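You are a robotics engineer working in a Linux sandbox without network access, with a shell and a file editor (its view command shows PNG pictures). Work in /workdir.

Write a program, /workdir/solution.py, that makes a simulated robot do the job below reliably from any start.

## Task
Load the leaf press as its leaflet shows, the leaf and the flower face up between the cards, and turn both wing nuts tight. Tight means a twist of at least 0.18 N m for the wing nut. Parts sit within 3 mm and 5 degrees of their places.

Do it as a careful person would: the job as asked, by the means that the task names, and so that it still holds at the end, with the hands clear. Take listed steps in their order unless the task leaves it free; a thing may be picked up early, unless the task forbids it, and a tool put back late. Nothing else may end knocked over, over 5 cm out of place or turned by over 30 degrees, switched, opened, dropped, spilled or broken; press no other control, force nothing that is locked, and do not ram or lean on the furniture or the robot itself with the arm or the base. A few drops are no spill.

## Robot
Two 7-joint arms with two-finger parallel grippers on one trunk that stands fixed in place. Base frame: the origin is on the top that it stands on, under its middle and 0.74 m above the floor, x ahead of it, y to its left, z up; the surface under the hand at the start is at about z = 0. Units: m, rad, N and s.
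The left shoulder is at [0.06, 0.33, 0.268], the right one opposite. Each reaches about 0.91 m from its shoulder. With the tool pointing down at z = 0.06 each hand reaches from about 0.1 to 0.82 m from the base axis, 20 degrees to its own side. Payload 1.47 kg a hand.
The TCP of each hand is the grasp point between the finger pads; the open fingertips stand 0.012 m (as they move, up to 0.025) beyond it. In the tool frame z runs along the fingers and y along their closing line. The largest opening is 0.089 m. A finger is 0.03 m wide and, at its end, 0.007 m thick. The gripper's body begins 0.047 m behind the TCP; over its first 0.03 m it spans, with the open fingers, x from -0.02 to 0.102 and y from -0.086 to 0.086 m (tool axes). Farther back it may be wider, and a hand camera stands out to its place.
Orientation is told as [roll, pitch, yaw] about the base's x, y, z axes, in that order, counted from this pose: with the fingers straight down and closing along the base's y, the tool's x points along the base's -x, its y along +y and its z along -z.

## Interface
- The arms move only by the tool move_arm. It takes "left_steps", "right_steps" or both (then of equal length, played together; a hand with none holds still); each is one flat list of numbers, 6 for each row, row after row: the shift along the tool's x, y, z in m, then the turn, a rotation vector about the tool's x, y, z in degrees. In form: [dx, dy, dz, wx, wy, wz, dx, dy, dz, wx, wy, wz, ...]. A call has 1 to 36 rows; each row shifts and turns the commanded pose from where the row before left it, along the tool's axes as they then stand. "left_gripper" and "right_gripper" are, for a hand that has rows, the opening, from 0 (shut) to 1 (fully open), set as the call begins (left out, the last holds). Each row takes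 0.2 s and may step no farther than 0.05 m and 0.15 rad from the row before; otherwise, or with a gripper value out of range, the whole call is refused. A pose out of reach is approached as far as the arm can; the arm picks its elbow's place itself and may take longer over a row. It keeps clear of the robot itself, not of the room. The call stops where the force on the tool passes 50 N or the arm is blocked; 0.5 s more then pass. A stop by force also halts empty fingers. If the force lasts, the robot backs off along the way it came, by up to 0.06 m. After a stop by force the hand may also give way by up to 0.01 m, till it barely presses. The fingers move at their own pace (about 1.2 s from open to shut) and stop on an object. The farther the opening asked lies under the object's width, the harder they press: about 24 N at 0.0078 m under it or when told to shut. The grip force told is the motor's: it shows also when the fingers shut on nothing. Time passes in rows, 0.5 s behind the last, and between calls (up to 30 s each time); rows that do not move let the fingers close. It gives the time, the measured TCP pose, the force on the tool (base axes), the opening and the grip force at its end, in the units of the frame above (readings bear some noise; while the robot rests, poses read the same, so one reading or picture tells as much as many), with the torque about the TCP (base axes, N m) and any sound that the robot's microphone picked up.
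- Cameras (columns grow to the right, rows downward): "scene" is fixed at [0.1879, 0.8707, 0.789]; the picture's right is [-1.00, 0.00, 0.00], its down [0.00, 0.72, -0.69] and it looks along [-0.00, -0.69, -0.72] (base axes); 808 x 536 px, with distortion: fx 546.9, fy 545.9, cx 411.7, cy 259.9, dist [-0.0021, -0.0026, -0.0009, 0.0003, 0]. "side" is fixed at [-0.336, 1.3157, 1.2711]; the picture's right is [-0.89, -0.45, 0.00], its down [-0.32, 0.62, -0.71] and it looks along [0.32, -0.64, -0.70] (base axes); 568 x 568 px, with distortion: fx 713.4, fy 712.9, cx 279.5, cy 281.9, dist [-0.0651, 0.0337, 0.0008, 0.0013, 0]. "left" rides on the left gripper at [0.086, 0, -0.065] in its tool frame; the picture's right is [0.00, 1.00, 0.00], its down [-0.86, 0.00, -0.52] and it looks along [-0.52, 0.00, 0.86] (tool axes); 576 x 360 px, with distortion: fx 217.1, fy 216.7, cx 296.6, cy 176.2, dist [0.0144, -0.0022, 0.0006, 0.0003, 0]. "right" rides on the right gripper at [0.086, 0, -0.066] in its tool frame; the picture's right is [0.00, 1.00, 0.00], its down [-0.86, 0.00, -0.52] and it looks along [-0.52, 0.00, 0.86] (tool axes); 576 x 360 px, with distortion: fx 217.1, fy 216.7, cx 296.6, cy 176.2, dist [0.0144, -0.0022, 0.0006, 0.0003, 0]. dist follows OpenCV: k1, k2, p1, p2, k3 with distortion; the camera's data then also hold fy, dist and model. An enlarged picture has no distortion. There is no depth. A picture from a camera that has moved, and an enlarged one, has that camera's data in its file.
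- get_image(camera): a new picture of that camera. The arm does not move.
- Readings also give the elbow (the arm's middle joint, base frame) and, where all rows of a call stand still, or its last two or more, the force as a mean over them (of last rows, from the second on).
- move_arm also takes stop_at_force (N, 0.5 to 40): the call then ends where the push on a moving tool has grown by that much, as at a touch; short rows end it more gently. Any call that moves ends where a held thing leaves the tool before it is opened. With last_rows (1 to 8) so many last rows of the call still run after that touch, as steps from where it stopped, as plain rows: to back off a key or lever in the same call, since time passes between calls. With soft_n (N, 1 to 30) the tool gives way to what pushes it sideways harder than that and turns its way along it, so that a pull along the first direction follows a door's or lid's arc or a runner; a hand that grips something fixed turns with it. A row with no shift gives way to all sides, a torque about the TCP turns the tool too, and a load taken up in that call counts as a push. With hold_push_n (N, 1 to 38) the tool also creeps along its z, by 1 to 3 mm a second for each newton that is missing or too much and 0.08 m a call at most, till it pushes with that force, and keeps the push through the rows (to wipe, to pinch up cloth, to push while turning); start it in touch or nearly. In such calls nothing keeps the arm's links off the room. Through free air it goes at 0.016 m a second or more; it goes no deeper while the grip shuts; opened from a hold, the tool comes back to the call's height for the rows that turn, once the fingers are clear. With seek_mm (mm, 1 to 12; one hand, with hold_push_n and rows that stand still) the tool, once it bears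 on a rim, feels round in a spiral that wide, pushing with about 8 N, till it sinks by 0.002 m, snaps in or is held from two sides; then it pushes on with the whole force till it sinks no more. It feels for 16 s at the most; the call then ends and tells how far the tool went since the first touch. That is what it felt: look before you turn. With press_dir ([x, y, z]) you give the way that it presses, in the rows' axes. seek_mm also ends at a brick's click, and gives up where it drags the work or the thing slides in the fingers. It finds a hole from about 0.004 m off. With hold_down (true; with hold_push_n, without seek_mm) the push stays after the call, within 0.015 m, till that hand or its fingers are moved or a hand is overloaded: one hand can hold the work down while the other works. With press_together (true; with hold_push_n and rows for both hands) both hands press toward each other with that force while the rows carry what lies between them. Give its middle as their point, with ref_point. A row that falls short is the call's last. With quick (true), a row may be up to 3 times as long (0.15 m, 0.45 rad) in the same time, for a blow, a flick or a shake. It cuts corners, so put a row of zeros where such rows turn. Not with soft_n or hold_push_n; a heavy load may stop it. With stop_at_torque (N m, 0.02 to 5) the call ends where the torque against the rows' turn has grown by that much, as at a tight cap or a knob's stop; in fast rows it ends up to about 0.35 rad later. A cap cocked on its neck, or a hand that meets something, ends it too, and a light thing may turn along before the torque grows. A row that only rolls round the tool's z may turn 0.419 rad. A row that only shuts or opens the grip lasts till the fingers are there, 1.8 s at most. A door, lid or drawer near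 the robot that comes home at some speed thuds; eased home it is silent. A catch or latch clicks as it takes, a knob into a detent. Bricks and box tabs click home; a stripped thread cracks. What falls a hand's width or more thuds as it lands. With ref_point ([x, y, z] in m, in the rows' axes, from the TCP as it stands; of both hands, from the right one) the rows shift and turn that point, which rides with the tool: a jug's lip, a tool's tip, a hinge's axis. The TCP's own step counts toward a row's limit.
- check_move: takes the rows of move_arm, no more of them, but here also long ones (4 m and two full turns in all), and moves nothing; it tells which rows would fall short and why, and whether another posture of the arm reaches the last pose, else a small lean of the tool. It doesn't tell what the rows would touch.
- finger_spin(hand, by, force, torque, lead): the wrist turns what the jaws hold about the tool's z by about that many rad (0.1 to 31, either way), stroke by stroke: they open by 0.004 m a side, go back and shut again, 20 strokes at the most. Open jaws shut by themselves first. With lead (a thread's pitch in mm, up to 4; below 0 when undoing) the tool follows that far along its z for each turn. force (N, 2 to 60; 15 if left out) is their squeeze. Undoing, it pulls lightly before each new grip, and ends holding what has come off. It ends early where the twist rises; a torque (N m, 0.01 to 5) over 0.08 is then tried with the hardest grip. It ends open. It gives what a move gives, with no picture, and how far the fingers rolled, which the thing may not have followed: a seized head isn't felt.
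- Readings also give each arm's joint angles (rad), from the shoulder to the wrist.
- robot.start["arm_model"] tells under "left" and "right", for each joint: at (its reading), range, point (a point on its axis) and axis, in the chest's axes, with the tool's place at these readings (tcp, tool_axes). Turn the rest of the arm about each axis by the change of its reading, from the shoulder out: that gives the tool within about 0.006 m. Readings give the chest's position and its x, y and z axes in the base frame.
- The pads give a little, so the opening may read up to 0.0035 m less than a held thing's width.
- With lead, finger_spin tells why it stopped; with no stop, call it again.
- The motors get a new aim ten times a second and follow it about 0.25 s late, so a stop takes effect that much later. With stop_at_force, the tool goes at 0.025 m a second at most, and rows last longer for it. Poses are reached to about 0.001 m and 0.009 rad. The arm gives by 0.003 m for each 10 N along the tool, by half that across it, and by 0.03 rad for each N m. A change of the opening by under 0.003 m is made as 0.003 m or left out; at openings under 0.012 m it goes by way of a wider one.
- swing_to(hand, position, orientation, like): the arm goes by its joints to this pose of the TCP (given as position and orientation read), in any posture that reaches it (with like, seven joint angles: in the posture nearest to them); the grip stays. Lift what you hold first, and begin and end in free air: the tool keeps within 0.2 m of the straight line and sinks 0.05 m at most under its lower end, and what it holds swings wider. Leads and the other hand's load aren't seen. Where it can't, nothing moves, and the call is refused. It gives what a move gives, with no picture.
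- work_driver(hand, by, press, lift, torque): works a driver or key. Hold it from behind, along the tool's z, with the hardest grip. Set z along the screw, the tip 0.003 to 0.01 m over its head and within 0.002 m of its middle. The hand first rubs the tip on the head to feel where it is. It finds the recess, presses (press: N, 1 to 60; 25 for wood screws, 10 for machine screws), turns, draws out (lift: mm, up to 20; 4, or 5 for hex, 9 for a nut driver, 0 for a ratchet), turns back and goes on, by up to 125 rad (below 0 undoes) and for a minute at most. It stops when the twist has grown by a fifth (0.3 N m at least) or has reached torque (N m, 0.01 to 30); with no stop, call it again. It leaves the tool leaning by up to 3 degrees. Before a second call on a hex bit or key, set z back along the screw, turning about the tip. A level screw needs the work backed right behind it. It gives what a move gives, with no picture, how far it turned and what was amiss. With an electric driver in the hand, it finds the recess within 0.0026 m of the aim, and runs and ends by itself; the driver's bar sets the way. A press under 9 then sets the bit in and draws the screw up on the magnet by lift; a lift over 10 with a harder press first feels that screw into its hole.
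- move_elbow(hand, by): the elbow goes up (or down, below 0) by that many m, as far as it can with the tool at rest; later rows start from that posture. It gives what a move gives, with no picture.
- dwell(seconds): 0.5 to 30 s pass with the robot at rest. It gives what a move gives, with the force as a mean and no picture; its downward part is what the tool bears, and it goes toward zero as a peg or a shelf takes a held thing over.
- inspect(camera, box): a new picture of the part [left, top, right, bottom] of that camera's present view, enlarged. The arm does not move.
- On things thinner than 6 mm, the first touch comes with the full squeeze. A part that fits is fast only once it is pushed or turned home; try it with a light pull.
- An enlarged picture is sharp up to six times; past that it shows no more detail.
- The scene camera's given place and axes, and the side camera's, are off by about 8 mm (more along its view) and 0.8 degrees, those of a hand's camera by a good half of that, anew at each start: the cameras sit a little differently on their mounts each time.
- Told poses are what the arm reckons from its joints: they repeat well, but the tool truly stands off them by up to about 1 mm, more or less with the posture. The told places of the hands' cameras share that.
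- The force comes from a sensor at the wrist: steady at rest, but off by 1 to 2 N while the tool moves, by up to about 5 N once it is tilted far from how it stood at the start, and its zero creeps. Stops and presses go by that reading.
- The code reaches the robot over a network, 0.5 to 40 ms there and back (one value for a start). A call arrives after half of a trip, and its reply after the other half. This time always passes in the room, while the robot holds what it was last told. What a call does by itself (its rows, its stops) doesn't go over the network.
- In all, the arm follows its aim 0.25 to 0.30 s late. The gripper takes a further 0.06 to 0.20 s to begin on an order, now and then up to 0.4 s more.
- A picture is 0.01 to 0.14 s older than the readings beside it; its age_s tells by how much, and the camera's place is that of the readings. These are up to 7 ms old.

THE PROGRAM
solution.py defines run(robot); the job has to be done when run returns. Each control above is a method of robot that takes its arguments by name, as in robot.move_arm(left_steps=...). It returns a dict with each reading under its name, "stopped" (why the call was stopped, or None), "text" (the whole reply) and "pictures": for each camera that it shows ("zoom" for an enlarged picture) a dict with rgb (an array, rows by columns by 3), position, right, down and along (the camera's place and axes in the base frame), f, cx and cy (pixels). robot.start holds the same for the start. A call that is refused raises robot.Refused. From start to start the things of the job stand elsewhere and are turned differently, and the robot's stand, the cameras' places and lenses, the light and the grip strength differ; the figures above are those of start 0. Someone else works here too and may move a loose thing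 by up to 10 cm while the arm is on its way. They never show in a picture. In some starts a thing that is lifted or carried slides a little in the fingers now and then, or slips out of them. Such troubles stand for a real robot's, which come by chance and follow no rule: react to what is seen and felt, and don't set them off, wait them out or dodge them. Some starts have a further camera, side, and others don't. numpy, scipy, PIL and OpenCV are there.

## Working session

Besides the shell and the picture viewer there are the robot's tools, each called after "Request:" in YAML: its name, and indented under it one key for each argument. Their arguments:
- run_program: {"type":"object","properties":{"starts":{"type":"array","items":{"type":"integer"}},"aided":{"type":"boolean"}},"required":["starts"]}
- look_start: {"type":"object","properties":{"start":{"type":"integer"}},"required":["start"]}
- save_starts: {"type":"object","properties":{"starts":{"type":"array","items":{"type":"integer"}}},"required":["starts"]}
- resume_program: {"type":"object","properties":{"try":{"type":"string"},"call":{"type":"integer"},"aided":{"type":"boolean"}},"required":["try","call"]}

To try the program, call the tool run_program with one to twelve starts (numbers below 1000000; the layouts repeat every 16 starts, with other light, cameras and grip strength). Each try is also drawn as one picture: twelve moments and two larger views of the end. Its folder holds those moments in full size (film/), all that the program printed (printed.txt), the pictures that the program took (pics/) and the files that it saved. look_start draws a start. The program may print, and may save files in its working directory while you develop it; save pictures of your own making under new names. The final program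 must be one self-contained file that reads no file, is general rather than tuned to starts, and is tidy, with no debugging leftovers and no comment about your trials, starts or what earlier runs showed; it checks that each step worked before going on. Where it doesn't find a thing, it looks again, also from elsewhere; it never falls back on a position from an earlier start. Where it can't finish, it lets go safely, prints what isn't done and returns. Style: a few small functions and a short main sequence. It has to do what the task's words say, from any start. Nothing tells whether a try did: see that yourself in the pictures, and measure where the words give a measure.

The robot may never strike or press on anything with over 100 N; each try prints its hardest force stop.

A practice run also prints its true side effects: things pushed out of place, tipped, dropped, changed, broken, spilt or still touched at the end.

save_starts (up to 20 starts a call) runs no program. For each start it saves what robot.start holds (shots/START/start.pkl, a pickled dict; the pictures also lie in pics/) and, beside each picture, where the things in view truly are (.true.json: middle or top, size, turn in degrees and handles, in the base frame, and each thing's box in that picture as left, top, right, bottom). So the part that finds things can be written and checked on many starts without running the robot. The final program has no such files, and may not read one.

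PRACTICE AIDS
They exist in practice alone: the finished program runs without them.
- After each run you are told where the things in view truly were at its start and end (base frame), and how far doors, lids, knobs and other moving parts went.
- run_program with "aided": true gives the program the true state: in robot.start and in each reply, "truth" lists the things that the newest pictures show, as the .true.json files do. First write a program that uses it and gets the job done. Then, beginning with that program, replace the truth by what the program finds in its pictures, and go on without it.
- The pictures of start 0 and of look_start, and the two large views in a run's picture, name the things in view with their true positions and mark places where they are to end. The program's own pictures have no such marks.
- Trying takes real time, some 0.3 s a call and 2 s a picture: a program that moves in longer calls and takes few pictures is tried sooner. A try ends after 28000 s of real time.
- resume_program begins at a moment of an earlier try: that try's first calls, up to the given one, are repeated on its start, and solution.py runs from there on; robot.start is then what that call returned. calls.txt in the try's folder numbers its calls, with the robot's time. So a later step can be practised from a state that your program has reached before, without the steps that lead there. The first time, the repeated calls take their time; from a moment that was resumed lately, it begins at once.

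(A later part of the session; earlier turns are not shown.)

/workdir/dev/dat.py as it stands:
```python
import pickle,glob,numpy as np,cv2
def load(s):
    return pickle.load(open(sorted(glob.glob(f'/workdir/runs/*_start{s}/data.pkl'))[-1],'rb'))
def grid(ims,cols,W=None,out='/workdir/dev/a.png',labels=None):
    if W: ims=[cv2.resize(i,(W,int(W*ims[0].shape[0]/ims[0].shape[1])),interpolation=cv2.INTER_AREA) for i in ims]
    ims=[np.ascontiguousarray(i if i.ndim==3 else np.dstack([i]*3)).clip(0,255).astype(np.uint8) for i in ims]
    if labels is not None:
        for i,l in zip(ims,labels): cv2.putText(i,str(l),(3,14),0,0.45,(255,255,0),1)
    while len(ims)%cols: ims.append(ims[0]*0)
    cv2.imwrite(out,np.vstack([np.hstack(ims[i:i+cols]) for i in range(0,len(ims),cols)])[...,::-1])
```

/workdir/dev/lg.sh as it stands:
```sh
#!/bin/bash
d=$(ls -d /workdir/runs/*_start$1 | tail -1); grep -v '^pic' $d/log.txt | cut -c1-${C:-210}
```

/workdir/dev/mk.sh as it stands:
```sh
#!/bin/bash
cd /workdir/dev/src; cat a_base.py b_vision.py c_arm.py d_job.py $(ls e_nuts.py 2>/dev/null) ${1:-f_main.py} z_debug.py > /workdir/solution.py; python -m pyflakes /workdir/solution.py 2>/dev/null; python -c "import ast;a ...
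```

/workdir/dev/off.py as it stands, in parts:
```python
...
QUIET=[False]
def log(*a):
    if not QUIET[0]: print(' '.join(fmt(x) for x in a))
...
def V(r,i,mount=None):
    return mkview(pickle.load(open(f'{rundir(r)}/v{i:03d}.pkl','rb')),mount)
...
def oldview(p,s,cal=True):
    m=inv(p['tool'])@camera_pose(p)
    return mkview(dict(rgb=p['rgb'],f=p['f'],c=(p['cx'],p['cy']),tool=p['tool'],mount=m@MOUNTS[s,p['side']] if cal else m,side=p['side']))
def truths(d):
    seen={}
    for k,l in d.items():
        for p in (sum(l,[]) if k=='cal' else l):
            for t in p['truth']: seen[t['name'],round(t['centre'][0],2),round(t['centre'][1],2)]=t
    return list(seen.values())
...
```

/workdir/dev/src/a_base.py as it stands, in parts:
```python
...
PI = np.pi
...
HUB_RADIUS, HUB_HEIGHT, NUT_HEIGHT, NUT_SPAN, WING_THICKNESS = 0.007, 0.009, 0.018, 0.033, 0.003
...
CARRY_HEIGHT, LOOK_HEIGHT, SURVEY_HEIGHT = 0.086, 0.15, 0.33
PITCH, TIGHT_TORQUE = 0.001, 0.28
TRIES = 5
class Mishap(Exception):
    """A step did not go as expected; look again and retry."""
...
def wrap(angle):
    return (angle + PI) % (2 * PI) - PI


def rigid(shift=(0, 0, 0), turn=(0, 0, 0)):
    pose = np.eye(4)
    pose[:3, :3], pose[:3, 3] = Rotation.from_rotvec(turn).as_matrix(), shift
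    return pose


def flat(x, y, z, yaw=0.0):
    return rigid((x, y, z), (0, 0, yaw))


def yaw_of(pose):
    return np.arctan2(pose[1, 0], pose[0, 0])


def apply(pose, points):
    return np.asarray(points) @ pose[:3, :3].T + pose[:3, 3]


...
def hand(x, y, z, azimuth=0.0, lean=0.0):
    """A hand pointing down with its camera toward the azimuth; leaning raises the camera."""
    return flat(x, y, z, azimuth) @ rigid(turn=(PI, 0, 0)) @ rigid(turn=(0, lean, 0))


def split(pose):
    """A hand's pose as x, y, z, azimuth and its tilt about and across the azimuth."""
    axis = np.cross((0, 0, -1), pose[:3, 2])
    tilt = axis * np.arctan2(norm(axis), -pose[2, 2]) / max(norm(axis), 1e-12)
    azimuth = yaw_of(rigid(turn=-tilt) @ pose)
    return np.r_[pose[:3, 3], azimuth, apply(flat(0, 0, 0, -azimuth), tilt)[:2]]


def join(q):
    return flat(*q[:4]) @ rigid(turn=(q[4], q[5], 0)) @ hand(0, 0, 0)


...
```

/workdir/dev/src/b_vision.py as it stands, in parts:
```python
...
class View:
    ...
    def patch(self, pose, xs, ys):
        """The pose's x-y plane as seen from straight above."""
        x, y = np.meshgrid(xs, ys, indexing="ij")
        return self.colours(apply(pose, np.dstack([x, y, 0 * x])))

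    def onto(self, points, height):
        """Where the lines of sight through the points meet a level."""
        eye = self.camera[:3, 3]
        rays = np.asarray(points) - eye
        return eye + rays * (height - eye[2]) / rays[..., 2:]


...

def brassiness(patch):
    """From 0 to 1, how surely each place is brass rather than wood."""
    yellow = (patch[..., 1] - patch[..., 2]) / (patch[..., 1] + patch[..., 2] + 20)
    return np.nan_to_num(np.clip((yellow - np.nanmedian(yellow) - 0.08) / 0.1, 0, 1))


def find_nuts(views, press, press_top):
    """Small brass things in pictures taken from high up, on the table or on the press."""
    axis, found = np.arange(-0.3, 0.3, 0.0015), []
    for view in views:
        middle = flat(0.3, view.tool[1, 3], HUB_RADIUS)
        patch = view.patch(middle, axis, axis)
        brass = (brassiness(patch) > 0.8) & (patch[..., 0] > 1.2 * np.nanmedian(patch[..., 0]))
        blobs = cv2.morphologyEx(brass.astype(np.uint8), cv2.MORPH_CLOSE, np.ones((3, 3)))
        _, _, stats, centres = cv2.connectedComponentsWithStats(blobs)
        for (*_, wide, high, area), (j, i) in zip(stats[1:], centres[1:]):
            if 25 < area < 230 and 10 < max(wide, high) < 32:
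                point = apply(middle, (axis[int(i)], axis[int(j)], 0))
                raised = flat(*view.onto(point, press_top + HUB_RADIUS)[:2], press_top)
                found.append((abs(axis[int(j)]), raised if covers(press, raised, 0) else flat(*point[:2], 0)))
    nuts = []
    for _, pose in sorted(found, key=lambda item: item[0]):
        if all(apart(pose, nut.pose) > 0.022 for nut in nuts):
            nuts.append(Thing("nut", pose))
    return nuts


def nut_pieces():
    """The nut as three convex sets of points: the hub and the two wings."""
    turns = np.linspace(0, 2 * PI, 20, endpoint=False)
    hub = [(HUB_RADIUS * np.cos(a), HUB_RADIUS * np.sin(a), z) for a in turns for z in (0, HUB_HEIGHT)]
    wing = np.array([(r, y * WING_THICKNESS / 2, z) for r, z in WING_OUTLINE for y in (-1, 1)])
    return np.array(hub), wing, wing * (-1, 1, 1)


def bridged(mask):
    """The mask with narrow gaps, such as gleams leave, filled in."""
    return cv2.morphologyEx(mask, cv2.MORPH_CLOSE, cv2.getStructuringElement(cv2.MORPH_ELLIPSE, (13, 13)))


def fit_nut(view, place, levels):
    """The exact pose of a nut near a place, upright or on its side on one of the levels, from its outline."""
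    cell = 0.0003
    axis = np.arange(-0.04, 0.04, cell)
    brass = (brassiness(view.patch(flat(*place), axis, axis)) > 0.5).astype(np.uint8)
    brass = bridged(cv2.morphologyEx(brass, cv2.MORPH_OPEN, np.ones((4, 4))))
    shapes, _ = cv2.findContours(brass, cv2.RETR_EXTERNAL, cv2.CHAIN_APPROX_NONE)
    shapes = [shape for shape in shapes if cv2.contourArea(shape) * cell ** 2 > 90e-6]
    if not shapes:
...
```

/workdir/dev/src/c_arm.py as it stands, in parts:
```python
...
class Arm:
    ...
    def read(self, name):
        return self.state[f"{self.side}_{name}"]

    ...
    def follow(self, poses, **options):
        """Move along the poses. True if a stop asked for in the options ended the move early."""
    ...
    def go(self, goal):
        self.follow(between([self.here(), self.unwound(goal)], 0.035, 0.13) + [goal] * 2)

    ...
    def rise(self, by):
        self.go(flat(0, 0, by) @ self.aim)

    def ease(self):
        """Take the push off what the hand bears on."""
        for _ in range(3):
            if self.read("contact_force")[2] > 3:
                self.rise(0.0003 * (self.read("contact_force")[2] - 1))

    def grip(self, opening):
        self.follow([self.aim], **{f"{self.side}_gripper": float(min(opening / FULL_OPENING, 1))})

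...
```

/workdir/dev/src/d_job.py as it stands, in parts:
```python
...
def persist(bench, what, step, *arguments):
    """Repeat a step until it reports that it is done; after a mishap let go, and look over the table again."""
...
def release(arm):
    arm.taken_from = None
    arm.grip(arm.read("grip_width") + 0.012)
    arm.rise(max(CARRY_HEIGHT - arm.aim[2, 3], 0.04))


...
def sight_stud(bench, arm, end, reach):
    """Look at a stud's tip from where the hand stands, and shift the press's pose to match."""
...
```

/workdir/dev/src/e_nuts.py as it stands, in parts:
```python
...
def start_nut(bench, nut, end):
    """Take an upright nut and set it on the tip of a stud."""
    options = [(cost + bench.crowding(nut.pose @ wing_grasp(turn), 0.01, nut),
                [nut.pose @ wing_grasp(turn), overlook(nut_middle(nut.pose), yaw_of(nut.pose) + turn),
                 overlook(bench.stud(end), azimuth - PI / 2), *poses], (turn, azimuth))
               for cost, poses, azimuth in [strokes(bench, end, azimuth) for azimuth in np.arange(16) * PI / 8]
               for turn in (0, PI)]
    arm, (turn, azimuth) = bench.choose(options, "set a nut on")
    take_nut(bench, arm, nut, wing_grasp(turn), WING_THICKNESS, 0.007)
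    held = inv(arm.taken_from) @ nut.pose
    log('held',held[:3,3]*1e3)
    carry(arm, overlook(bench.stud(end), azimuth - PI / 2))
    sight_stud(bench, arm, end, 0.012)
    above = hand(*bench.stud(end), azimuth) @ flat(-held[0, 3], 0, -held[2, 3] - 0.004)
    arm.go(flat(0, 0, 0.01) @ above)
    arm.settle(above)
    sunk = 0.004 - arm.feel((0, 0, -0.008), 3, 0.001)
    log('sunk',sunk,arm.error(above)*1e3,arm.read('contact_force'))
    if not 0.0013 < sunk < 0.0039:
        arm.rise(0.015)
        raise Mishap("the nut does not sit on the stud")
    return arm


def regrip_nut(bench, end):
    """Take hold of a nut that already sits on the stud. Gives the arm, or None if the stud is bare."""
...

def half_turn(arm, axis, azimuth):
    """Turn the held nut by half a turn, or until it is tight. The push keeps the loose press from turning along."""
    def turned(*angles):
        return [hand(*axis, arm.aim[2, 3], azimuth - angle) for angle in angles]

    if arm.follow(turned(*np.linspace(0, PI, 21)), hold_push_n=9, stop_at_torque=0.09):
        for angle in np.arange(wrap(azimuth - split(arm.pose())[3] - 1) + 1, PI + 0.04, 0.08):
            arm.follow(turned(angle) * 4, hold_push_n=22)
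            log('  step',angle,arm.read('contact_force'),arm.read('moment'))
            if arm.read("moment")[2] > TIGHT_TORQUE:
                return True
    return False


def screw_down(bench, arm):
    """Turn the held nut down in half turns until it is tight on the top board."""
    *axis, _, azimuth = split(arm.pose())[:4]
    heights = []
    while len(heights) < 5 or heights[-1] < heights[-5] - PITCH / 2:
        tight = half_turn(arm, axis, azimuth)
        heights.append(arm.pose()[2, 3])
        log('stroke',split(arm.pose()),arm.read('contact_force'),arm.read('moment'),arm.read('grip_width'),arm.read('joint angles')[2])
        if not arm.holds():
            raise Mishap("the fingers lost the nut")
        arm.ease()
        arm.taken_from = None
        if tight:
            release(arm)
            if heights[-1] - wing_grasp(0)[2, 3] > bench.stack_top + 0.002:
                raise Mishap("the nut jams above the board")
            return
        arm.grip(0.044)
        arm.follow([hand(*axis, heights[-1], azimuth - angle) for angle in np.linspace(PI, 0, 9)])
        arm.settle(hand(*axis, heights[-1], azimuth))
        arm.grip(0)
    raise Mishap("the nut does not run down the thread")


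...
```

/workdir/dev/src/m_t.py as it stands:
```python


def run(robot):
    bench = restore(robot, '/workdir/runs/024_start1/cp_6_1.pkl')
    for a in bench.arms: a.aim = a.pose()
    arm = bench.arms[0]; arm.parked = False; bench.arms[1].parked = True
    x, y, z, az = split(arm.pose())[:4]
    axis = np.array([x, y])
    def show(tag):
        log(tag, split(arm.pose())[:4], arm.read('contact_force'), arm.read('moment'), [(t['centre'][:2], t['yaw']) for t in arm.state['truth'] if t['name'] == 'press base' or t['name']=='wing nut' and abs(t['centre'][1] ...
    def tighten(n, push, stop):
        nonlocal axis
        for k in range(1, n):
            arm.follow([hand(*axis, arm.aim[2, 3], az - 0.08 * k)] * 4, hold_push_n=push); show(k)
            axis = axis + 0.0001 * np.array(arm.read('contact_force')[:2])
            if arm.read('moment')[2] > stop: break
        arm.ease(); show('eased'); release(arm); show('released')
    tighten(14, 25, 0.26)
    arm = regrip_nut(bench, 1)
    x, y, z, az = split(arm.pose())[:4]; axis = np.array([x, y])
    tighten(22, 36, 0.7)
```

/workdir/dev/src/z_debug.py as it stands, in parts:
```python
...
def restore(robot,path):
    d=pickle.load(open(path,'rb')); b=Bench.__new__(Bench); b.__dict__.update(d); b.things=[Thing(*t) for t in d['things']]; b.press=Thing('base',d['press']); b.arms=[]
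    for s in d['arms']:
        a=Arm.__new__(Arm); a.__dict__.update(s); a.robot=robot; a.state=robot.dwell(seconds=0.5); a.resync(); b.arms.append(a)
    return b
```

View /workdir/dev/a.png

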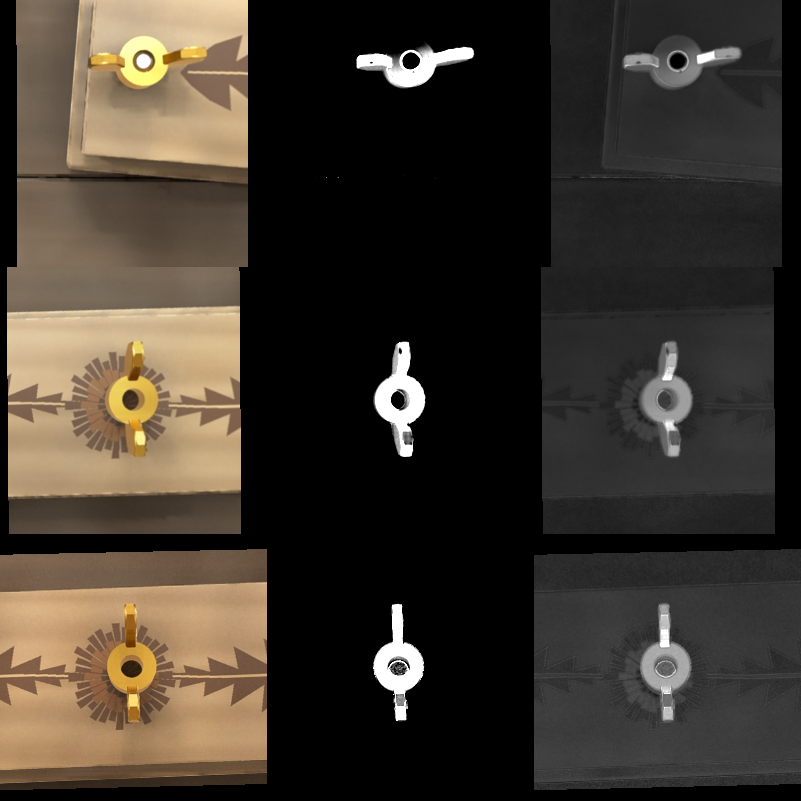

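```bash
cd /workdir/dev; grep -l fit_nut t*.py; cat t10.py | head -40
```

```text
t15.py
from off import *
from dat import load
QUIET[0]=True
def holes(view,pose):
    ax=np.linspace(-0.008,0.008,11); r=[]
    for e in (1,-1):
        p=view.patch(pose@flat(e*STUD_X,0,0),ax,ax).sum(2)
        if np.isnan(p).any(): r.append(np.nan); continue
        m=np.median(p); r.append(p.min()/m)
    return r
for s in range(16,32):
    d=load(s); T=truths(d)
    views=[oldview(p,s,False) for p in d['survey']]
    best={};F=[]
    for view, (kind, height) in product(views, (("base", 0.015), ("card", 0.017), ("card", 0.045))):
        for score, pose in outlines(view, SIZE[kind], (0.3, view.tool[1, 3], height), 0.3, 0.7):
            thing = classify(view, pose)
            if kind == "base": thing.kind = "base" if thing.kind == "card" else "unknown"
            if thing.kind=='unknown': continue
            tr=[t for t in T if t['name'] in NAMES and t['name']!='wing nut' and norm(pose[:2,3]-t['centre'][:2])<0.04]
            h=holes(view,pose)
            if tr:
                k=(NAMES[tr[0]['name']],round(tr[0]['centre'][1],2))
                sc=score - 0.05 * abs(pose[1, 3] - view.tool[1, 3]) - 2 * height
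                if k not in best or sc>best[k][0]: best[k]=(sc,score,thing.kind,h)
            else: F.append((thing.kind,round(float(score),2),np.round(h,2).tolist()))
    print(s,' '.join('%s%.2f(%.1f,%.1f)'%(v[2][:2],v[1],*v[3]) for k,v in sorted(best.items())),F)
```

```bash
cd /workdir/dev; cat t9.py | head -40; python - <<'EOF'
from dat import load
d=load(16); print({k:(len(v), [type(x).__name__ for x in v][:3]) for k,v in d.items()})
for k,v in d.items():
    if k!='cal': print(k, v[0].keys(), v[0]['rgb'].shape, v[0]['f'])
EOF
```

```text
from off import *
from dat import load
import time
QUIET[0]=True
ims=[];lab=[]
for s in range(16,32):
    d=load(s); T=truths(d)
    views=[oldview(p,s,True) for p in d['survey']]
    b=[t for t in T if t['name']=='press base'][0]
    base=Thing('base',flat(*b['centre'][:2],0.015,np.radians(b['yaw'])))
    slabs=[Thing(NAMES[t['name']],flat(*t['centre'][:2],0.015,np.radians(t['yaw']))) for t in T if NAMES.get(t['name'],'nut')!='nut']
    nuts=find_nuts(views,base,0.015)
    o=[]
    for n in nuts:
        tr=any(norm(n.pose[:2,3]-t['centre'][:2])<0.02 for t in T if t['name']=='wing nut')
        cov=any(covers(x,n.pose,0) for x in slabs)
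        o.append((round(apart(n.pose,base.pose),2),'T' if tr else 'c' if cov else 'F'))
        if not cov and o[-1][0]<0.5:
            v=min(views,key=lambda v:abs(v.tool[1,3]-n.pose[1,3])); ax=np.arange(-0.04,0.04,0.0008)
            ims.append(np.nan_to_num(v.patch(n.pose,-ax,-ax))); lab.append(f'{s}{o[-1][1]} {o[-1][0]}')
    print(s,' '.join('%s%.2f'%(k,r) for r,k in sorted(o)))
grid(ims,13,None,labels=lab)
{'survey': (6, ['dict', 'dict', 'dict']), 'cal': (2, ['list', 'list']), 'base': (3, ['dict', 'dict', 'dict']), 'board': (1, ['dict']), 'nut': (4, ['dict', 'dict', 'dict'])}
survey dict_keys(['position', 'right', 'down', 'along', 'f', 'cx', 'cy', 'age_s', 'rgb', 'tool', 'w', 'side', 'truth', 'box']) (358, 576, 3) 217.7
base dict_keys(['position', 'right', 'down', 'along', 'f', 'cx', 'cy', 'age_s', 'rgb', 'tool', 'w', 'side', 'truth', 'box']) (358, 576, 3) 325.4
board dict_keys(['position', 'right', 'down', 'along', 'f', 'cx', 'cy', 'age_s', 'rgb', 'tool', 'w', 'side', 'truth', 'box']) (358, 576, 3) 325.4
nut dict_keys(['position', 'right', 'down', 'along', 'f', 'cx', 'cy', 'age_s', 'rgb', 'tool', 'w', 'side', 'truth', 'box']) (358, 576, 3) 784.2
```

```bash
cd /workdir/dev/src; python - <<'EOF'
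def sub(f, a, b):
    s=open(f).read(); assert s.count(a)==1,(f,a,s.count(a)); open(f,'w').write(s.replace(a,b))
s=open('b_vision.py').read()
a=s.index('def brassiness'); b=s.index('def find_nuts')
s=s[:a]+'''def brassiness(patch):
    """By how much each place is yellower than the wood around."""
    yellow = (patch[..., 1] - patch[..., 2]) / (patch[..., 1] + patch[..., 2] + 20)
    return np.nan_to_num(yellow - np.nanmedian(yellow))


'''+s[b:]
s=s.replace("(brassiness(patch) > 0.8)","(brassiness(patch) > 0.16)")
a=s.index('def fit_nut')
s=s[:a]+'''def match_nut(view, place, levels, margin):
    """(error, pose) of nuts, upright or on their sides on the levels, fitted to the brass nearest to a place."""
    cell = 0.0003
    axis = np.arange(-0.045, 0.045, cell)
    brass = (brassiness(view.patch(flat(*place), axis, axis)) > margin).astype(np.uint8)
    shapes, _ = cv2.findContours(bridged(cv2.morphologyEx(brass, cv2.MORPH_OPEN, np.ones((3, 3)))),
                                 cv2.RETR_EXTERNAL, cv2.CHAIN_APPROX_NONE)
    shapes = [shape for shape in shapes if cv2.contourArea(shape) * cell ** 2 > 90e-6]
    if not shapes:
        return
    shape = min(shapes, key=lambda shape: norm(shape.mean((0, 1)) - len(axis) / 2))
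    mask = cv2.drawContours(np.zeros(brass.shape, np.float32), [shape], 0, 1, cv2.FILLED)
    mask, spots, pieces = cv2.GaussianBlur(mask, None, 1.5), axis[np.argwhere(mask)], nut_pieces()
    span = np.linalg.eigh(np.cov(spots.T))[1][:, 1]

    def mismatch(pose):
        drawn = np.zeros(mask.shape, np.uint8)
        for piece in pieces:
            pixels = (view.onto(apply(pose, piece), place[2])[:, 1::-1] - place[1::-1] - axis[0]) / cell
            cv2.fillConvexPoly(drawn, cv2.convexHull(np.round(pixels * 16).astype(np.int32)), 1, shift=4)
        return ((cv2.GaussianBlur(bridged(drawn).astype(np.float32), None, 1.5) - mask) ** 2).sum() / mask.sum()

    for level, tip in product(levels, (0, PI / 2, -PI / 2)):
        middle = flat(*view.onto(place + (*spots.mean(0), 0), level + HUB_RADIUS), np.arctan2(span[1], span[0]))
        body = rigid(turn=(tip, 0, 0)) @ flat(0, 0, -HUB_RADIUS)

        def placed(x):
            return middle @ flat(x[0] / 1000, x[1] / 1000, 0, x[2] / 20) @ body

        result = minimize(lambda x: mismatch(placed(x)), np.zeros(3), method="Nelder-Mead",
                          options={"initial_simplex": np.vstack([np.zeros(3), np.eye(3)]), "xatol": 0.05, "fatol": 1e-3})
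        yield result.fun, placed(result.x)


def fit_nut(view, place, levels):
    """The exact pose of a nut near a place, from its outline."""
    error, pose = min([fit for margin in (0.13, 0.08) for fit in match_nut(view, place, levels, margin)],
                      key=lambda item: item[0], default=(1, None))
    log('nut',error,*((pose[:3,3],np.degrees(yaw_of(pose)),pose[:3,2]) if error<1 else ()))
    if error > 0.3:
        raise Mishap("the nut is not where it was")
    return pose
'''
open('b_vision.py','w').write(s)
sub('c_arm.py','''        for _ in range(3):
            if self.read("contact_force")[2] > 3:
                self.rise(0.0003 * (self.read("contact_force")[2] - 1))
''','''        goal = self.aim
        for _ in range(6):
            if self.read("contact_force")[2] > 3.5:
                self.go(flat(0, 0, self.aim[2, 3] + 0.0024 - goal[2, 3]) @ goal)
''')
EOF
cd ..; cat > t16.py <<'EOF'
from off import *
from dat import load
import time
QUIET[0]=True
t0=time.time();n=0
for s in range(16,32):
    d=load(s); T=[t for t in truths(d) if t['name']=='wing nut']; o=[]
    for p in d['nut']:
        v=oldview(p,s); c=v.onto(apply(v.camera,[0,0,1.0])[None],0.007)[0]
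        t=min(T,key=lambda t:norm(np.array(t['centre'][:2])-c[:2])); place=np.array([*t['centre'][:2],0.007])
        e=[min([f[0] for f in match_nut(v,place,(0,),m)],default=1) for m in (0.13,0.08)]; n+=1
        o.append('%.2f/%.2f'%tuple(e))
    print(s,' '.join(o))
print((time.time()-t0)/n)
for r,i,place in (('025_start1',0,(0.1985,-0.172,0.052)),('024_start1',2,(0.1943,-0.0837,0.052)),('024_start1',3,(0.1943,-0.0837,0.052))):
    print([min([f[0] for f in match_nut(V(r,i),np.array(place),(0.045,),m)],default=1) for m in (0.13,0.1,0.08,0.06)])
EOF
python t16.py
```

```text
16 0.00/0.00 0.31/0.10 0.00/0.00 0.29/0.05
17 0.02/0.02 0.08/0.01 0.01/0.01 0.02/0.01
18 0.01/0.01 0.20/0.19 1.00/1.00 0.00/0.00
19 1.00/1.00 0.00/0.01 0.00/0.00 0.01/0.01
20 0.00/0.00 0.13/0.13 0.00/0.00 0.10/0.01
21 0.00/0.00 0.25/0.21 0.00/0.00 0.42/0.38
22 0.00/0.00 0.18/0.02 0.04/0.04 0.28/0.05
23 0.00/0.00 0.16/0.07 0.19/0.18 0.33/0.31
24 0.00/0.00 0.36/0.34 1.00/1.00 0.34/0.31
25 0.00/0.00 0.28/0.27 0.01/0.01 0.02/0.02
26 0.00/0.00 0.21/0.20 0.00/0.00 0.39/0.16
27 0.00/0.01 0.29/0.21 0.00/0.01 0.40/0.38
28 0.60/0.58 1.00/1.00 0.26/0.25 1.00/1.00
29 0.00/0.00 0.12/0.12 0.00/0.00 0.06/0.05
30 0.00/0.00 0.29/0.27 0.00/0.00 0.44/0.57
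31 1.00/1.00 0.28/0.15 0.00/0.00 0.18/0.04
0.2765952907502651
[np.float64(0.3266720175743103), np.float64(0.1351739466190338), np.float64(0.09430120140314102), np.float64(0.037302955985069275)]
[np.float64(0.032322920858860016), np.float64(0.008128883317112923), np.float64(0.009834347292780876), np.float64(0.01998862996697426)]
[np.float64(0.011534293182194233), np.float64(0.014364910311996937), np.float64(0.013644547201693058), np.float64(0.019719230011105537)]src:364: RuntimeWarning: All-NaN slice encountered
```

```bash
cd /workdir; sed -i 's/for margin in (0.13, 0.08)/for margin in (0.11, 0.06)/' dev/src/b_vision.py; sed -i 's/^    arm = regrip_nut(bench, 1)/    bench.press.pose = flat(0.185, -0.084, 0.015, np.radians(-94)); arm = regrip_nut(bench, 1)/' dev/src/m_t.py; dev/mk.sh m_t.py
```

```text
(no output)
```

Request:
resume_program:
  try: "024_start1"
  call: 681
  aided: true

```text
start 1: the program ran to its end; ended at 1162 s after 70 calls; force stops 0; side effects: none; picture: runs/026_start1/film.png
truly, at the start (base frame, m): press base middle [0.194, -0.086, 0.027], turned -88.0 degrees; corrugated card middle [0.287, 0.158, 0.016], turned 0.0 degrees; leaf blotter middle [0.245, -0.374, 0.016], turned -13.0 degrees; corrugated card middle [0.287, 0.244, 0.016], turned 0.0 degrees; flower blotter middle [0.287, 0.072, 0.016], turned 0.0 degrees; corrugated card middle [0.264, -0.29, 0.016], turned -13.0 degrees; top board middle [0.278, 0.391, 0.015], turned -146.0 degrees; wing nut middle [0.333, -0.049, 0.007], turned 55.0 degrees; wing nut middle [0.327, -0.2, 0.007], turned -145.0 degrees; leaf press leaflet middle [0.558, -0.059, 0.133], turned -92.0 degrees; long slatted rest middle [0.287, 0.201, 0.007], turned -90.0 degrees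; short slatted rest middle [0.255, -0.332, 0.007], turned -103.0 degrees; root brew flagon middle [0.327, -0.525, 0.068], turned -90.0 degrees; airlock bell middle [0.202, -0.475, 0.016], turned -90.0 degrees; yellow bung middle [0.212, -0.545, 0.014], turned -90.0 degrees
truly, at the end (base frame, m): press base middle [0.204, -0.095, 0.027], turned -109.0 degrees; corrugated card middle [0.205, -0.095, 0.032], turned -109.0 degrees; leaf blotter middle [0.205, -0.096, 0.021], turned -109.0 degrees; corrugated card middle [0.204, -0.096, 0.025], turned -109.0 degrees; flower blotter middle [0.204, -0.096, 0.028], turned -109.0 degrees; corrugated card middle [0.204, -0.096, 0.018], turned 71.0 degrees; top board middle [0.204, -0.096, 0.04], turned 71.0 degrees; wing nut middle [0.176, -0.177, 0.055], turned 15.0 degrees; wing nut middle [0.231, -0.014, 0.055], turned 140.0 degrees; short slatted rest middle [0.255, -0.332, 0.007], turned -103.0 degrees; mesh screen middle [0.307, 0.719, 0.06], turned 0.0 degrees; mesh screen middle [0.307, 0.683, 0.06], turned 0.0 degrees; mesh screen middle [0.307, 0.647, 0.06], turned 0.0 degrees; mesh screen middle [0.307, 0.611, 0.06], turned 0.0 degrees; airlock bell middle [0.202, -0.475, 0.016], turned -90.0 degrees; screen stand middle [0.307, 0.665, 0.018], turned -90.0 degrees
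```

```bash
cd /workdir; C=190 dev/lg.sh 1 | tail -n +10 | head -60
```

```text
eased [ 0.1934 -0.0036  0.0796 -0.4606] [0 -0.2 0.6] [-0.03 -0.1 0.02] [[[0.185 -0.089] -95] [[0.193 -0.003] 154]] []
released [ 0.1929 -0.004   0.1204 -0.4586] [0.1 -0.1 0.4] [0 0.01 -0.01] [[[0.185 -0.089] -95] [[0.193 -0.003] 154]] []
choose look at a stud left 0.001096 [ 0.179  -0.1018  0.114  -1.5708 -0.      0.    ]
nut 0.01452 [ 0.1772 -0.1746  0.045 ] 93.44 [0. 0. 1.]
stud 0.9956 -1.8 -5.1
choose take a nut on its stud right 0.01138 [ 0.1772 -0.1746  0.0808  1.6309 -0.      0.    ]
took 0.0032 17.8 0 [-0.3 -0.5 0.7]
1 [ 0.182  -0.1708  0.0791  1.5606] [-9.7 -9.3 38.1] [-0.17 0.26 0.09] [[[0.193 -0.086] -97] [[0.182 -0.171] 89]] []
2 [ 0.1822 -0.171   0.0791  1.4745] [-2.4 2.6 36.5] [-0.07 0.1 0.13] [[[0.193 -0.086] -97] [[0.182 -0.171] 85]] []
3 [ 0.1821 -0.1735  0.079   1.3925] [5.3 3.8 38.4] [0.22 -0.08 0.07] [[[0.197 -0.089] -100] [[0.182 -0.174] 80]] []
4 [ 0.1791 -0.1747  0.0792  1.3155] [10 2.4 34.5] [0.28 -0.22 0.17] [[[0.196 -0.091] -101] [[0.179 -0.175] 76]] []
5 [ 0.179  -0.1747  0.0792  1.2376] [8 4.6 35.4] [-0.07 -0.15 0.28] [[[0.195 -0.091] -101] [[0.179 -0.175] 71]] []
6 [ 0.179  -0.1748  0.0792  1.1556] [6.6 5.6 34.5] [-0.04 -0.13 0.26] [[[0.195 -0.091] -101] [[0.178 -0.175] 67]] []
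7 [ 0.179  -0.1749  0.0792  1.0766] [3 2.6 34.8] [0.2 -0.15 0.19] [[[0.195 -0.091] -102] [[0.178 -0.175] 62]] []
8 [ 0.1789 -0.175   0.0792  0.9996] [3.5 2.7 32.1] [-0.08 -0.03 0.36] [[[0.195 -0.091] -102] [[0.178 -0.175] 58]] []
9 [ 0.1789 -0.1748  0.0792  0.9256] [-0.9 -1.4 35.2] [0.18 -0.09 0.35] [[[0.195 -0.091] -102] [[0.178 -0.175] 54]] []
10 [ 0.179  -0.1747  0.0791  0.8406] [-1.9 -5.7 35] [0.06 -0.02 0.42] [[[0.196 -0.091] -102] [[0.178 -0.175] 49]] []
11 [ 0.1792 -0.1746  0.0791  0.7666] [-4.7 -5.2 36] [0.08 -0.03 0.45] [[[0.196 -0.091] -102] [[0.178 -0.175] 45]] []
12 [ 0.1795 -0.1745  0.0792  0.6826] [-4.9 0.5 31.5] [0.14 0.14 0.5] [[[0.196 -0.091] -102] [[0.178 -0.175] 40]] []
13 [ 0.1799 -0.1745  0.079   0.6036] [-2.8 -0.6 33.3] [-0.15 0.29 0.5] [[[0.197 -0.091] -102] [[0.179 -0.175] 36]] []
14 [ 0.1801 -0.1746  0.079   0.5216] [-2.7 -0.7 33.7] [-0.1 0.31 0.52] [[[0.198 -0.091] -103] [[0.179 -0.175] 32]] []
15 [ 0.1802 -0.1745  0.079   0.4396] [-1.6 -3.6 35.5] [-0.07 0.18 0.53] [[[0.199 -0.091] -103] [[0.179 -0.175] 28]] []
16 [ 0.1803 -0.1744  0.079   0.3636] [-2 -4.5 35.8] [0 -0.02 0.67] [[[0.199 -0.091] -104] [[0.179 -0.175] 24]] []
17 [ 0.1804 -0.1743  0.079   0.2806] [0.2 -3.1 36.8] [-0.06 0.07 0.74] [[[0.2 -0.091] -104] [[0.179 -0.174] 20]] []
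eased [ 0.1777 -0.1766  0.0792  0.2746] [0 1.5 4.9] [0.14 -0.11 -0.1] [[[0.204 -0.095] -109] [[0.176 -0.177] 15]] []
released [ 0.1768 -0.1785  0.1172  0.2726] [-0.1 -0.5 0.9] [0.06 -0.02 -0.01] [[[0.204 -0.095] -109] [[0.176 -0.177] 15]] []
```

```bash
cd /workdir/dev/src; python - <<'EOF'
def sub(f, a, b):
    s=open(f).read(); assert s.count(a)==1,(f,a,s.count(a)); open(f,'w').write(s.replace(a,b))
s=open('c_arm.py').read()
a=s.index('    def ease'); b=s.index('    def grip(')
s=s[:a]+'''    def yielding(self):
        """The commanded pose, shifted to give way to the sideways force."""
        return flat(*0.00012 * np.array(self.read("contact_force")[:2]), 0) @ self.aim

    def ease(self):
        """Take the push off what the hand bears on."""
        for _ in range(6):
            if self.read("contact_force")[2] > 3.5:
                self.follow([flat(0, 0, 0.0024) @ self.yielding()] * 2)

'''+s[b:]
open('c_arm.py','w').write(s)
s=open('e_nuts.py').read()
a=s.index('def half_turn'); b=s.index('def screw_down')
s=s[:a]+'''def half_turn(arm, axis, azimuth):
    """Turn the held nut by half a turn, or until it is tight. The push keeps the loose press from turning along."""
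    def turned():
        return wrap(azimuth - split(arm.pose())[3] - 1.5) + 1.5

    stroke = [hand(*axis, arm.aim[2, 3], azimuth - angle) for angle in np.linspace(0, PI, 21)]
    if not arm.follow(stroke, hold_push_n=9, stop_at_torque=0.09):
        return False
    for push in (17, 25, 25):
        arm.follow([arm.yielding()] * 4, hold_push_n=push)
        log('  push',arm.read('contact_force'),arm.read('moment'),TRUTH(arm))
    twists = []
    while turned() < PI - 0.04:
        arm.follow([arm.yielding() @ flat(0, 0, 0, 0.08)] * 4, hold_push_n=25)
        twists.append(arm.read("moment")[2])
        log('  step',turned(),arm.read('contact_force'),arm.read('moment'),TRUTH(arm))
        if len(twists) > 2 and np.mean(twists[-3:]) > (TIGHT_TWIST if len(twists) < 15 else LEAST_TWIST):
            return True
    return False


'''+s[b:]
open('e_nuts.py','w').write(s)
sub('a_base.py','PITCH, TIGHT_TORQUE = 0.001, 0.28','PITCH, TIGHT_TWIST, LEAST_TWIST = 0.001, 0.32, 0.23')
open('z_debug.py','a').write('''def TRUTH(arm):
    p=arm.pose()[:2,3]
    return [(t['centre'][:2], t['yaw']) for t in arm.state.get('truth',[]) if t['name'] == 'press base' or t['name']=='wing nut' and norm(p-t['centre'][:2])<0.03]
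''')
sub('e_nuts.py','sight_stud(bench, arm, end, 0.012)','sight_stud(bench, arm, end, 0.024)')
EOF
cat > m_nuts.py <<'EOF'


def run(robot):
    bench = restore(robot, '/workdir/runs/019_start7/cp_6_0.pkl')
    try:
        for end in (1, -1):
            persist(bench, f"nut {end}", add_nut, end)
        for end in (1, -1):
            log('again')
            arm = regrip_nut(bench, end)
            for push in (9, 17, 25, 25, 25):
                arm.follow([arm.yielding()] * 4, hold_push_n=push)
            for tq in (0.2, 0.26, 0.32):
                m0 = arm.read('moment')[2]; a0 = split(arm.pose())[3]; log(m0, TRUTH(arm))
                r = arm.follow([arm.aim @ flat(0, 0, 0, 0.012 * k) for k in range(1, 31)], hold_push_n=25, stop_at_torque=max(tq - m0, 0.02))
                log(tq, r, a0 - split(arm.pose())[3], arm.read('contact_force'), arm.read('moment'), TRUTH(arm))
            arm.ease(); release(arm)
    except Unfinished as step:
        print(f"Not done: {step} and all after it.")
EOF
cd /workdir; dev/mk.sh m_nuts.py
```

```text
(no output)
```

Request:
resume_program:
  try: "019_start7"
  call: 336
  aided: true

```text
start 7: the program ran to its end; ended at 1252 s after 378 calls; force stops 0; side effects: none; picture: runs/027_start7/film.png
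truly, at the start (base frame, m): press base middle [0.255, -0.012, 0.027], turned -97.0 degrees; corrugated card middle [0.249, 0.278, 0.016], turned -19.0 degrees; leaf blotter middle [0.299, -0.355, 0.016], turned 5.0 degrees; corrugated card middle [0.277, 0.359, 0.016], turned -19.0 degrees; flower blotter middle [0.22, 0.197, 0.016], turned -19.0 degrees; corrugated card middle [0.292, -0.269, 0.016], turned 5.0 degrees; top board middle [0.391, 0.418, 0.018], turned 157.0 degrees; wing nut middle [0.335, -0.009, 0.007], turned -97.0 degrees; wing nut middle [0.38, -0.012, 0.007], turned 136.0 degrees; leaf press leaflet middle [0.602, 0.039, 0.133], turned -94.0 degrees; short slatted rest middle [0.296, -0.312, 0.007], turned -85.0 degrees; long slatted rest middle [0.263, 0.318, 0.007], turned -109.0 degrees; root brew flagon middle [0.377, -0.475, 0.068], turned -90.0 degrees; airlock bell middle [0.252, -0.425, 0.016], turned -90.0 degrees
truly, at the end (base frame, m): press base middle [0.25, -0.016, 0.027], turned -99.0 degrees; corrugated card middle [0.249, -0.016, 0.032], turned 81.0 degrees; leaf blotter middle [0.25, -0.017, 0.021], turned 80.0 degrees; corrugated card middle [0.249, -0.016, 0.025], turned -100.0 degrees; flower blotter middle [0.25, -0.016, 0.028], turned 81.0 degrees; corrugated card middle [0.25, -0.016, 0.018], turned 80.0 degrees; top board middle [0.249, -0.016, 0.04], turned 80.0 degrees; wing nut middle [0.264, 0.068, 0.055], turned -88.0 degrees; wing nut middle [0.254, -0.015, 0.055], turned 122.0 degrees; short slatted rest middle [0.296, -0.312, 0.007], turned -85.0 degrees; red airlock middle [0.417, -0.652, 0.051], turned -90.0 degrees; airlock block middle [0.417, -0.69, 0.017], turned -90.0 degrees; flower brew flagon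 middle [0.377, -0.905, 0.068], turned -90.0 degrees; airlock bell middle [0.252, -0.425, 0.016], turned -90.0 degrees; long slatted rest middle [0.263, 0.318, 0.007], turned -109.0 degrees; root brew flagon middle [0.377, -0.475, 0.068], turned -90.0 degrees
nut -1: the nut does not sit on the stud
nut -1: no wing nut was seen
nut -1: the nut does not sit on the stud
nut -1: no wing nut was seen
Not done: nut -1 and all after it.
```

```bash
cd /workdir; C=150 dev/lg.sh 7 | grep -v "^stroke" | head -120
```

```text
choose look at a nut right 0.001479 [ 0.2864 -0.0559  0.09    0.7854 -0.     -0.    ]
nut 0.02505 [ 0.3437 -0.0096  0.007 ] 84.51 [-0.9954  0.0956  0.    ]
choose stand a nut up right 0.02143 [ 0.3213 -0.0075  0.026   3.0458 -0.      0.    ]
nut 0.004862 [ 0.3444 -0.0112  0.007 ] 83.49 [-0.9936  0.1134  0.    ]
took 0.0328 16 0 [-0.1 -0.5 0]
 * 611.6 right [ 0.2602 -0.0171  0.078   3.1389  0.0039 -1.098 ] [0 -0.4 0.4] elb 0.4749 stopped in row 20 (right hand): the force on the tool changed
choose look at a nut right 0.002896 [ 0.2066 -0.0645  0.112   0.7854 -0.     -0.    ]
nut 0.03065 [ 0.2562 -0.0173  0.045 ] 88.93 [0. 0. 1.]
choose set a nut on right 0.01269 [ 0.2562 -0.0173  0.0808  1.5522 -0.     -0.    ]
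nut 0.01957 [ 0.2559 -0.0178  0.045 ] 88.51 [0. 0. 1.]
took 0.0032 25.4 0 [0 -0.3 -0.2]
held [ 0.0614 -0.0077 35.4   ]
stud 0.9012 0.9 4.1
 * 657.5 right [0.2651 0.0738 0.0868 2.7506 0.     0.    ] [-0.2 -0.6 -0.3] elb 0.5492 stopped in row 8 (right hand): the force on the tool changed by
sunk 0.0026 [-0.1452 -0.6152  6.6    -1.6991 -0.      0.    ] [-0.2 -0.6 -0.3]
 * 826.1 right [0.2648 0.0737 0.0803 2.6476 0.002  0.    ] [0.3 -0.7 0.5] elb 0.5451 stopped in row 4 (right hand): the torque grew by the amount aske
  push [-3.4 -8.2 16.9] [-0.05 0.1 -0.04] [[[0.254 -0.011] -97] [[0.265 0.075] -28]]
  push [-4.9 -9 25.9] [-0.09 0.11 -0.05] [[[0.254 -0.01] -97] [[0.265 0.075] -28]]
  push [-3.2 -7 25.2] [-0.06 0.06 -0.03] [[[0.254 -0.01] -97] [[0.265 0.075] -28]]
  step 0.18 [-3.4 -5.7 26] [-0.09 0.01 0.07] [[[0.254 -0.01] -97] [[0.265 0.075] -32]]
  step 0.259 [-1.4 -3.7 24.8] [-0.06 0 0.1] [[[0.254 -0.01] -97] [[0.265 0.075] -37]]
  step 0.335 [-1.2 -3 25.7] [-0.06 -0.02 0.12] [[[0.254 -0.01] -97] [[0.265 0.076] -41]]
  step 0.414 [-1.2 -1.5 23.2] [-0.06 -0.03 0.15] [[[0.255 -0.01] -97] [[0.265 0.076] -46]]
  step 0.496 [-0.9 -1.7 23] [-0.09 -0.01 0.13] [[[0.255 -0.01] -97] [[0.265 0.076] -50]]
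  step 0.576 [-0.8 -0.7 23.9] [-0.08 -0.02 0.2] [[[0.255 -0.01] -97] [[0.265 0.076] -55]]
  step 0.655 [0.4 -0.6 23.6] [-0.08 -0.04 0.23] [[[0.255 -0.01] -97] [[0.265 0.076] -59]]
  step 0.733 [0.3 -1.6 25.4] [-0.04 -0.06 0.22] [[[0.255 -0.01] -97] [[0.265 0.076] -64]]
  step 0.808 [0.8 -0.4 23.1] [-0.13 -0.03 0.31] [[[0.255 -0.01] -97] [[0.265 0.076] -68]]
  step 0.889 [-0.9 0.1 23.3] [-0.19 -0.05 0.3] [[[0.255 -0.01] -97] [[0.266 0.076] -72]]
  step 0.97 [0.8 -2.1 24.3] [0.03 0.05 0.28] [[[0.254 -0.01] -98] [[0.266 0.076] -77]]
  step 1.046 [-1 -1.1 25.5] [-0.22 0.01 0.37] [[[0.254 -0.01] -98] [[0.266 0.076] -81]]
  step 1.125 [0.8 0.7 24.3] [-0.14 0 0.42] [[[0.254 -0.01] -98] [[0.266 0.076] -86]]
DONE nut 1 572.7 856.5
choose look at a nut right 0.0007552 [ 0.3314 -0.0604  0.09    0.7854 -0.     -0.    ]
nut 0.01206 [ 0.3731 -0.0184  0.007 ] 136.9 [0.6827 0.7307 0.    ]
choose stand a nut up right 0.0137 [ 0.3884 -0.0019  0.026   0.8194 -0.     -0.    ]
nut 0.009777 [ 0.373  -0.0184  0.007 ] 137.2 [0.6791 0.734  0.    ]
took 0.0328 16.9 0 [0 -0.7 -0.1]
choose look at a nut right 0.003385 [ 0.2556 -0.0803  0.112   1.5708 -0.      0.    ]
nut 0.02231 [ 0.2532 -0.0138  0.045 ] 121.4 [0. 0. 1.]
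choose set a nut on left 0.01429 [ 0.2532 -0.0138  0.0808 -1.0234 -0.     -0.    ]
nut 0.02019 [ 0.2545 -0.0125  0.045 ] 121.3 [0. 0. 1.]
took 0.0032 25.2 0 [-1 0 -0.9]
held [-0.4045  0.017  35.399 ]
stud 0.9765 -8.6 -1.4
sunk 0.004 [-0.0164  0.3813  6.999   3.1024 -4.      2.    ] [-1.7 0.5 1.2]
 * 962 left [ 0.2549 -0.0135  0.0805 -1.0296  0.002  -0.004 ] [-1 -0.2 -0.6] elb 0.56 stopped in row 20 (left hand): the force on the tool changed by 
survey [[base 250 -15 15 81]] [ 0.5    -0.1659]
choose look at a stud left 0.003248 [ 0.2365 -0.0322  0.114  -1.5708 -0.      0.    ]
nut 1
survey [[nut 249 -18 45 0] [base 248 -20 15 81]] [ 0.5    -0.1659]
choose look at a nut right 0.003534 [ 0.2494 -0.0856  0.112   1.5708 -0.      0.    ]
nut 0.01604 [ 0.2536 -0.0141  0.045 ] 121.7 [0. 0. 1.]
choose set a nut on right 0.01469 [ 0.2536 -0.0141  0.0808  2.1241 -0.     -0.    ]
nut 0.0266 [ 0.2541 -0.0147  0.045 ] 121.6 [0. 0. 1.]
took 0.0032 25.1 0 [0.2 -0.7 0.1]
held [ 0.4133  0.2785 36.1984]
stud 0.9653 1.3 3.5
 * 1145 right [ 0.2359 -0.1019  0.0892  2.3526 -0.002  -0.003 ] [0 -0.5 -0.5] elb 0.5589 stopped in row 8 (right hand): the force on the tool changed 
sunk 0.0009984 [-0.2611  0.2666  4.9984  3.6048  2.      3.    ] [0 -0.5 -0.5]
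survey [[base 250 -15 15 81]] [ 0.5    -0.1659]
choose look at a stud left 0.003266 [ 0.1885 -0.0518  0.114  -0.7854 -0.      0.    ]
nut 1
```

```bash
cd /workdir; grep -n "pic\|survey" runs/027_start7/log.txt | awk -F: '{print $2}' | tr '\n' ' ' | cut -c1-700; echo; grep -n " 114[0-6]\.\| 113[5-9]\." runs/027_start7/calls.txt; cat > dev/t17.py <<'EOF'
from off import *
ims=[];lab=[]
for i in [10,11,12,13,14,15,17,18,19,20,21,22,26,27,28,29,30,31]:
    v=V('027_start7',i); axis=np.arange(-0.12,0.12,0.0015)
    p=v.patch(flat(0.254,-0.015,0.052),axis,axis); b=brassiness(v.patch(flat(0.254,-0.015,0.052),np.arange(-0.3,0.3,0.0015),np.arange(-0.3,0.3,0.0015)))[120:280,120:280]
    if np.isnan(p).mean()<0.6: ims+=[np.nan_to_num(p),(b>0.16)*155+(b>0.11)*100]; lab+=[i,i]
grid(ims,8,190,labels=lab)
EOF
cd dev; python t17.py
```

```text
pic 0 pic 1 pic 2 pic 3 pic 4 pic 5 pic 6 pic 7 pic 8 pic 9 pic 10 pic 11 pic 12 pic 13 pic 14 pic 15 survey [[base 250 -15 15 81]] [ 0.5    -0.1659] pic 16 pic 17 pic 18 pic 19 pic 20 pic 21 pic 22 survey [[nut 249 -18 45 0] [base 248 -20 15 81]] [ 0.5    -0.1659] pic 23 pic 24 pic 25 pic 26 pic 27 pic 28 pic 29 pic 30 pic 31 survey [[base 250 -15 15 81]] [ 0.5    -0.1659] pic 32 

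661:661 1136.9 s move_arm
662:662 1138.1 s move_arm
663:663 1138.1 s inspect
664:664 1141.7 s move_arm
665:665 1142.9 s move_arm
666:666 1144.9 s move_arm
667:667 1146.1 s move_armTraceback (most recent call last):
  File "/workdir/dev/t17.py", line 7, in <module>
    grid(ims,8,190,labels=lab)
    ~~~~^^^^^^^^^^^^^^^^^^^^^^
  File "/workdir/dev/dat.py", line 5, in grid
    if W: ims=[cv2.resize(i,(W,int(W*ims[0].shape[0]/ims[0].shape[1])),interpolation=cv2.INTER_AREA) for i in ims]
               ~~~~~~~~~~^^^^^^^^^^^^^^^^^^^^^^^^^^^^^^^^^^^^^^^^^^^^^^^^^^^^^^^^^^^^^^^^^^^^^^^^^^^
cv2.error: OpenCV(4.12.0) /io/opencv/modules/imgproc/src/resize.cpp:4086: error: (-215:Assertion failed) func != 0 in function 'resize'
```

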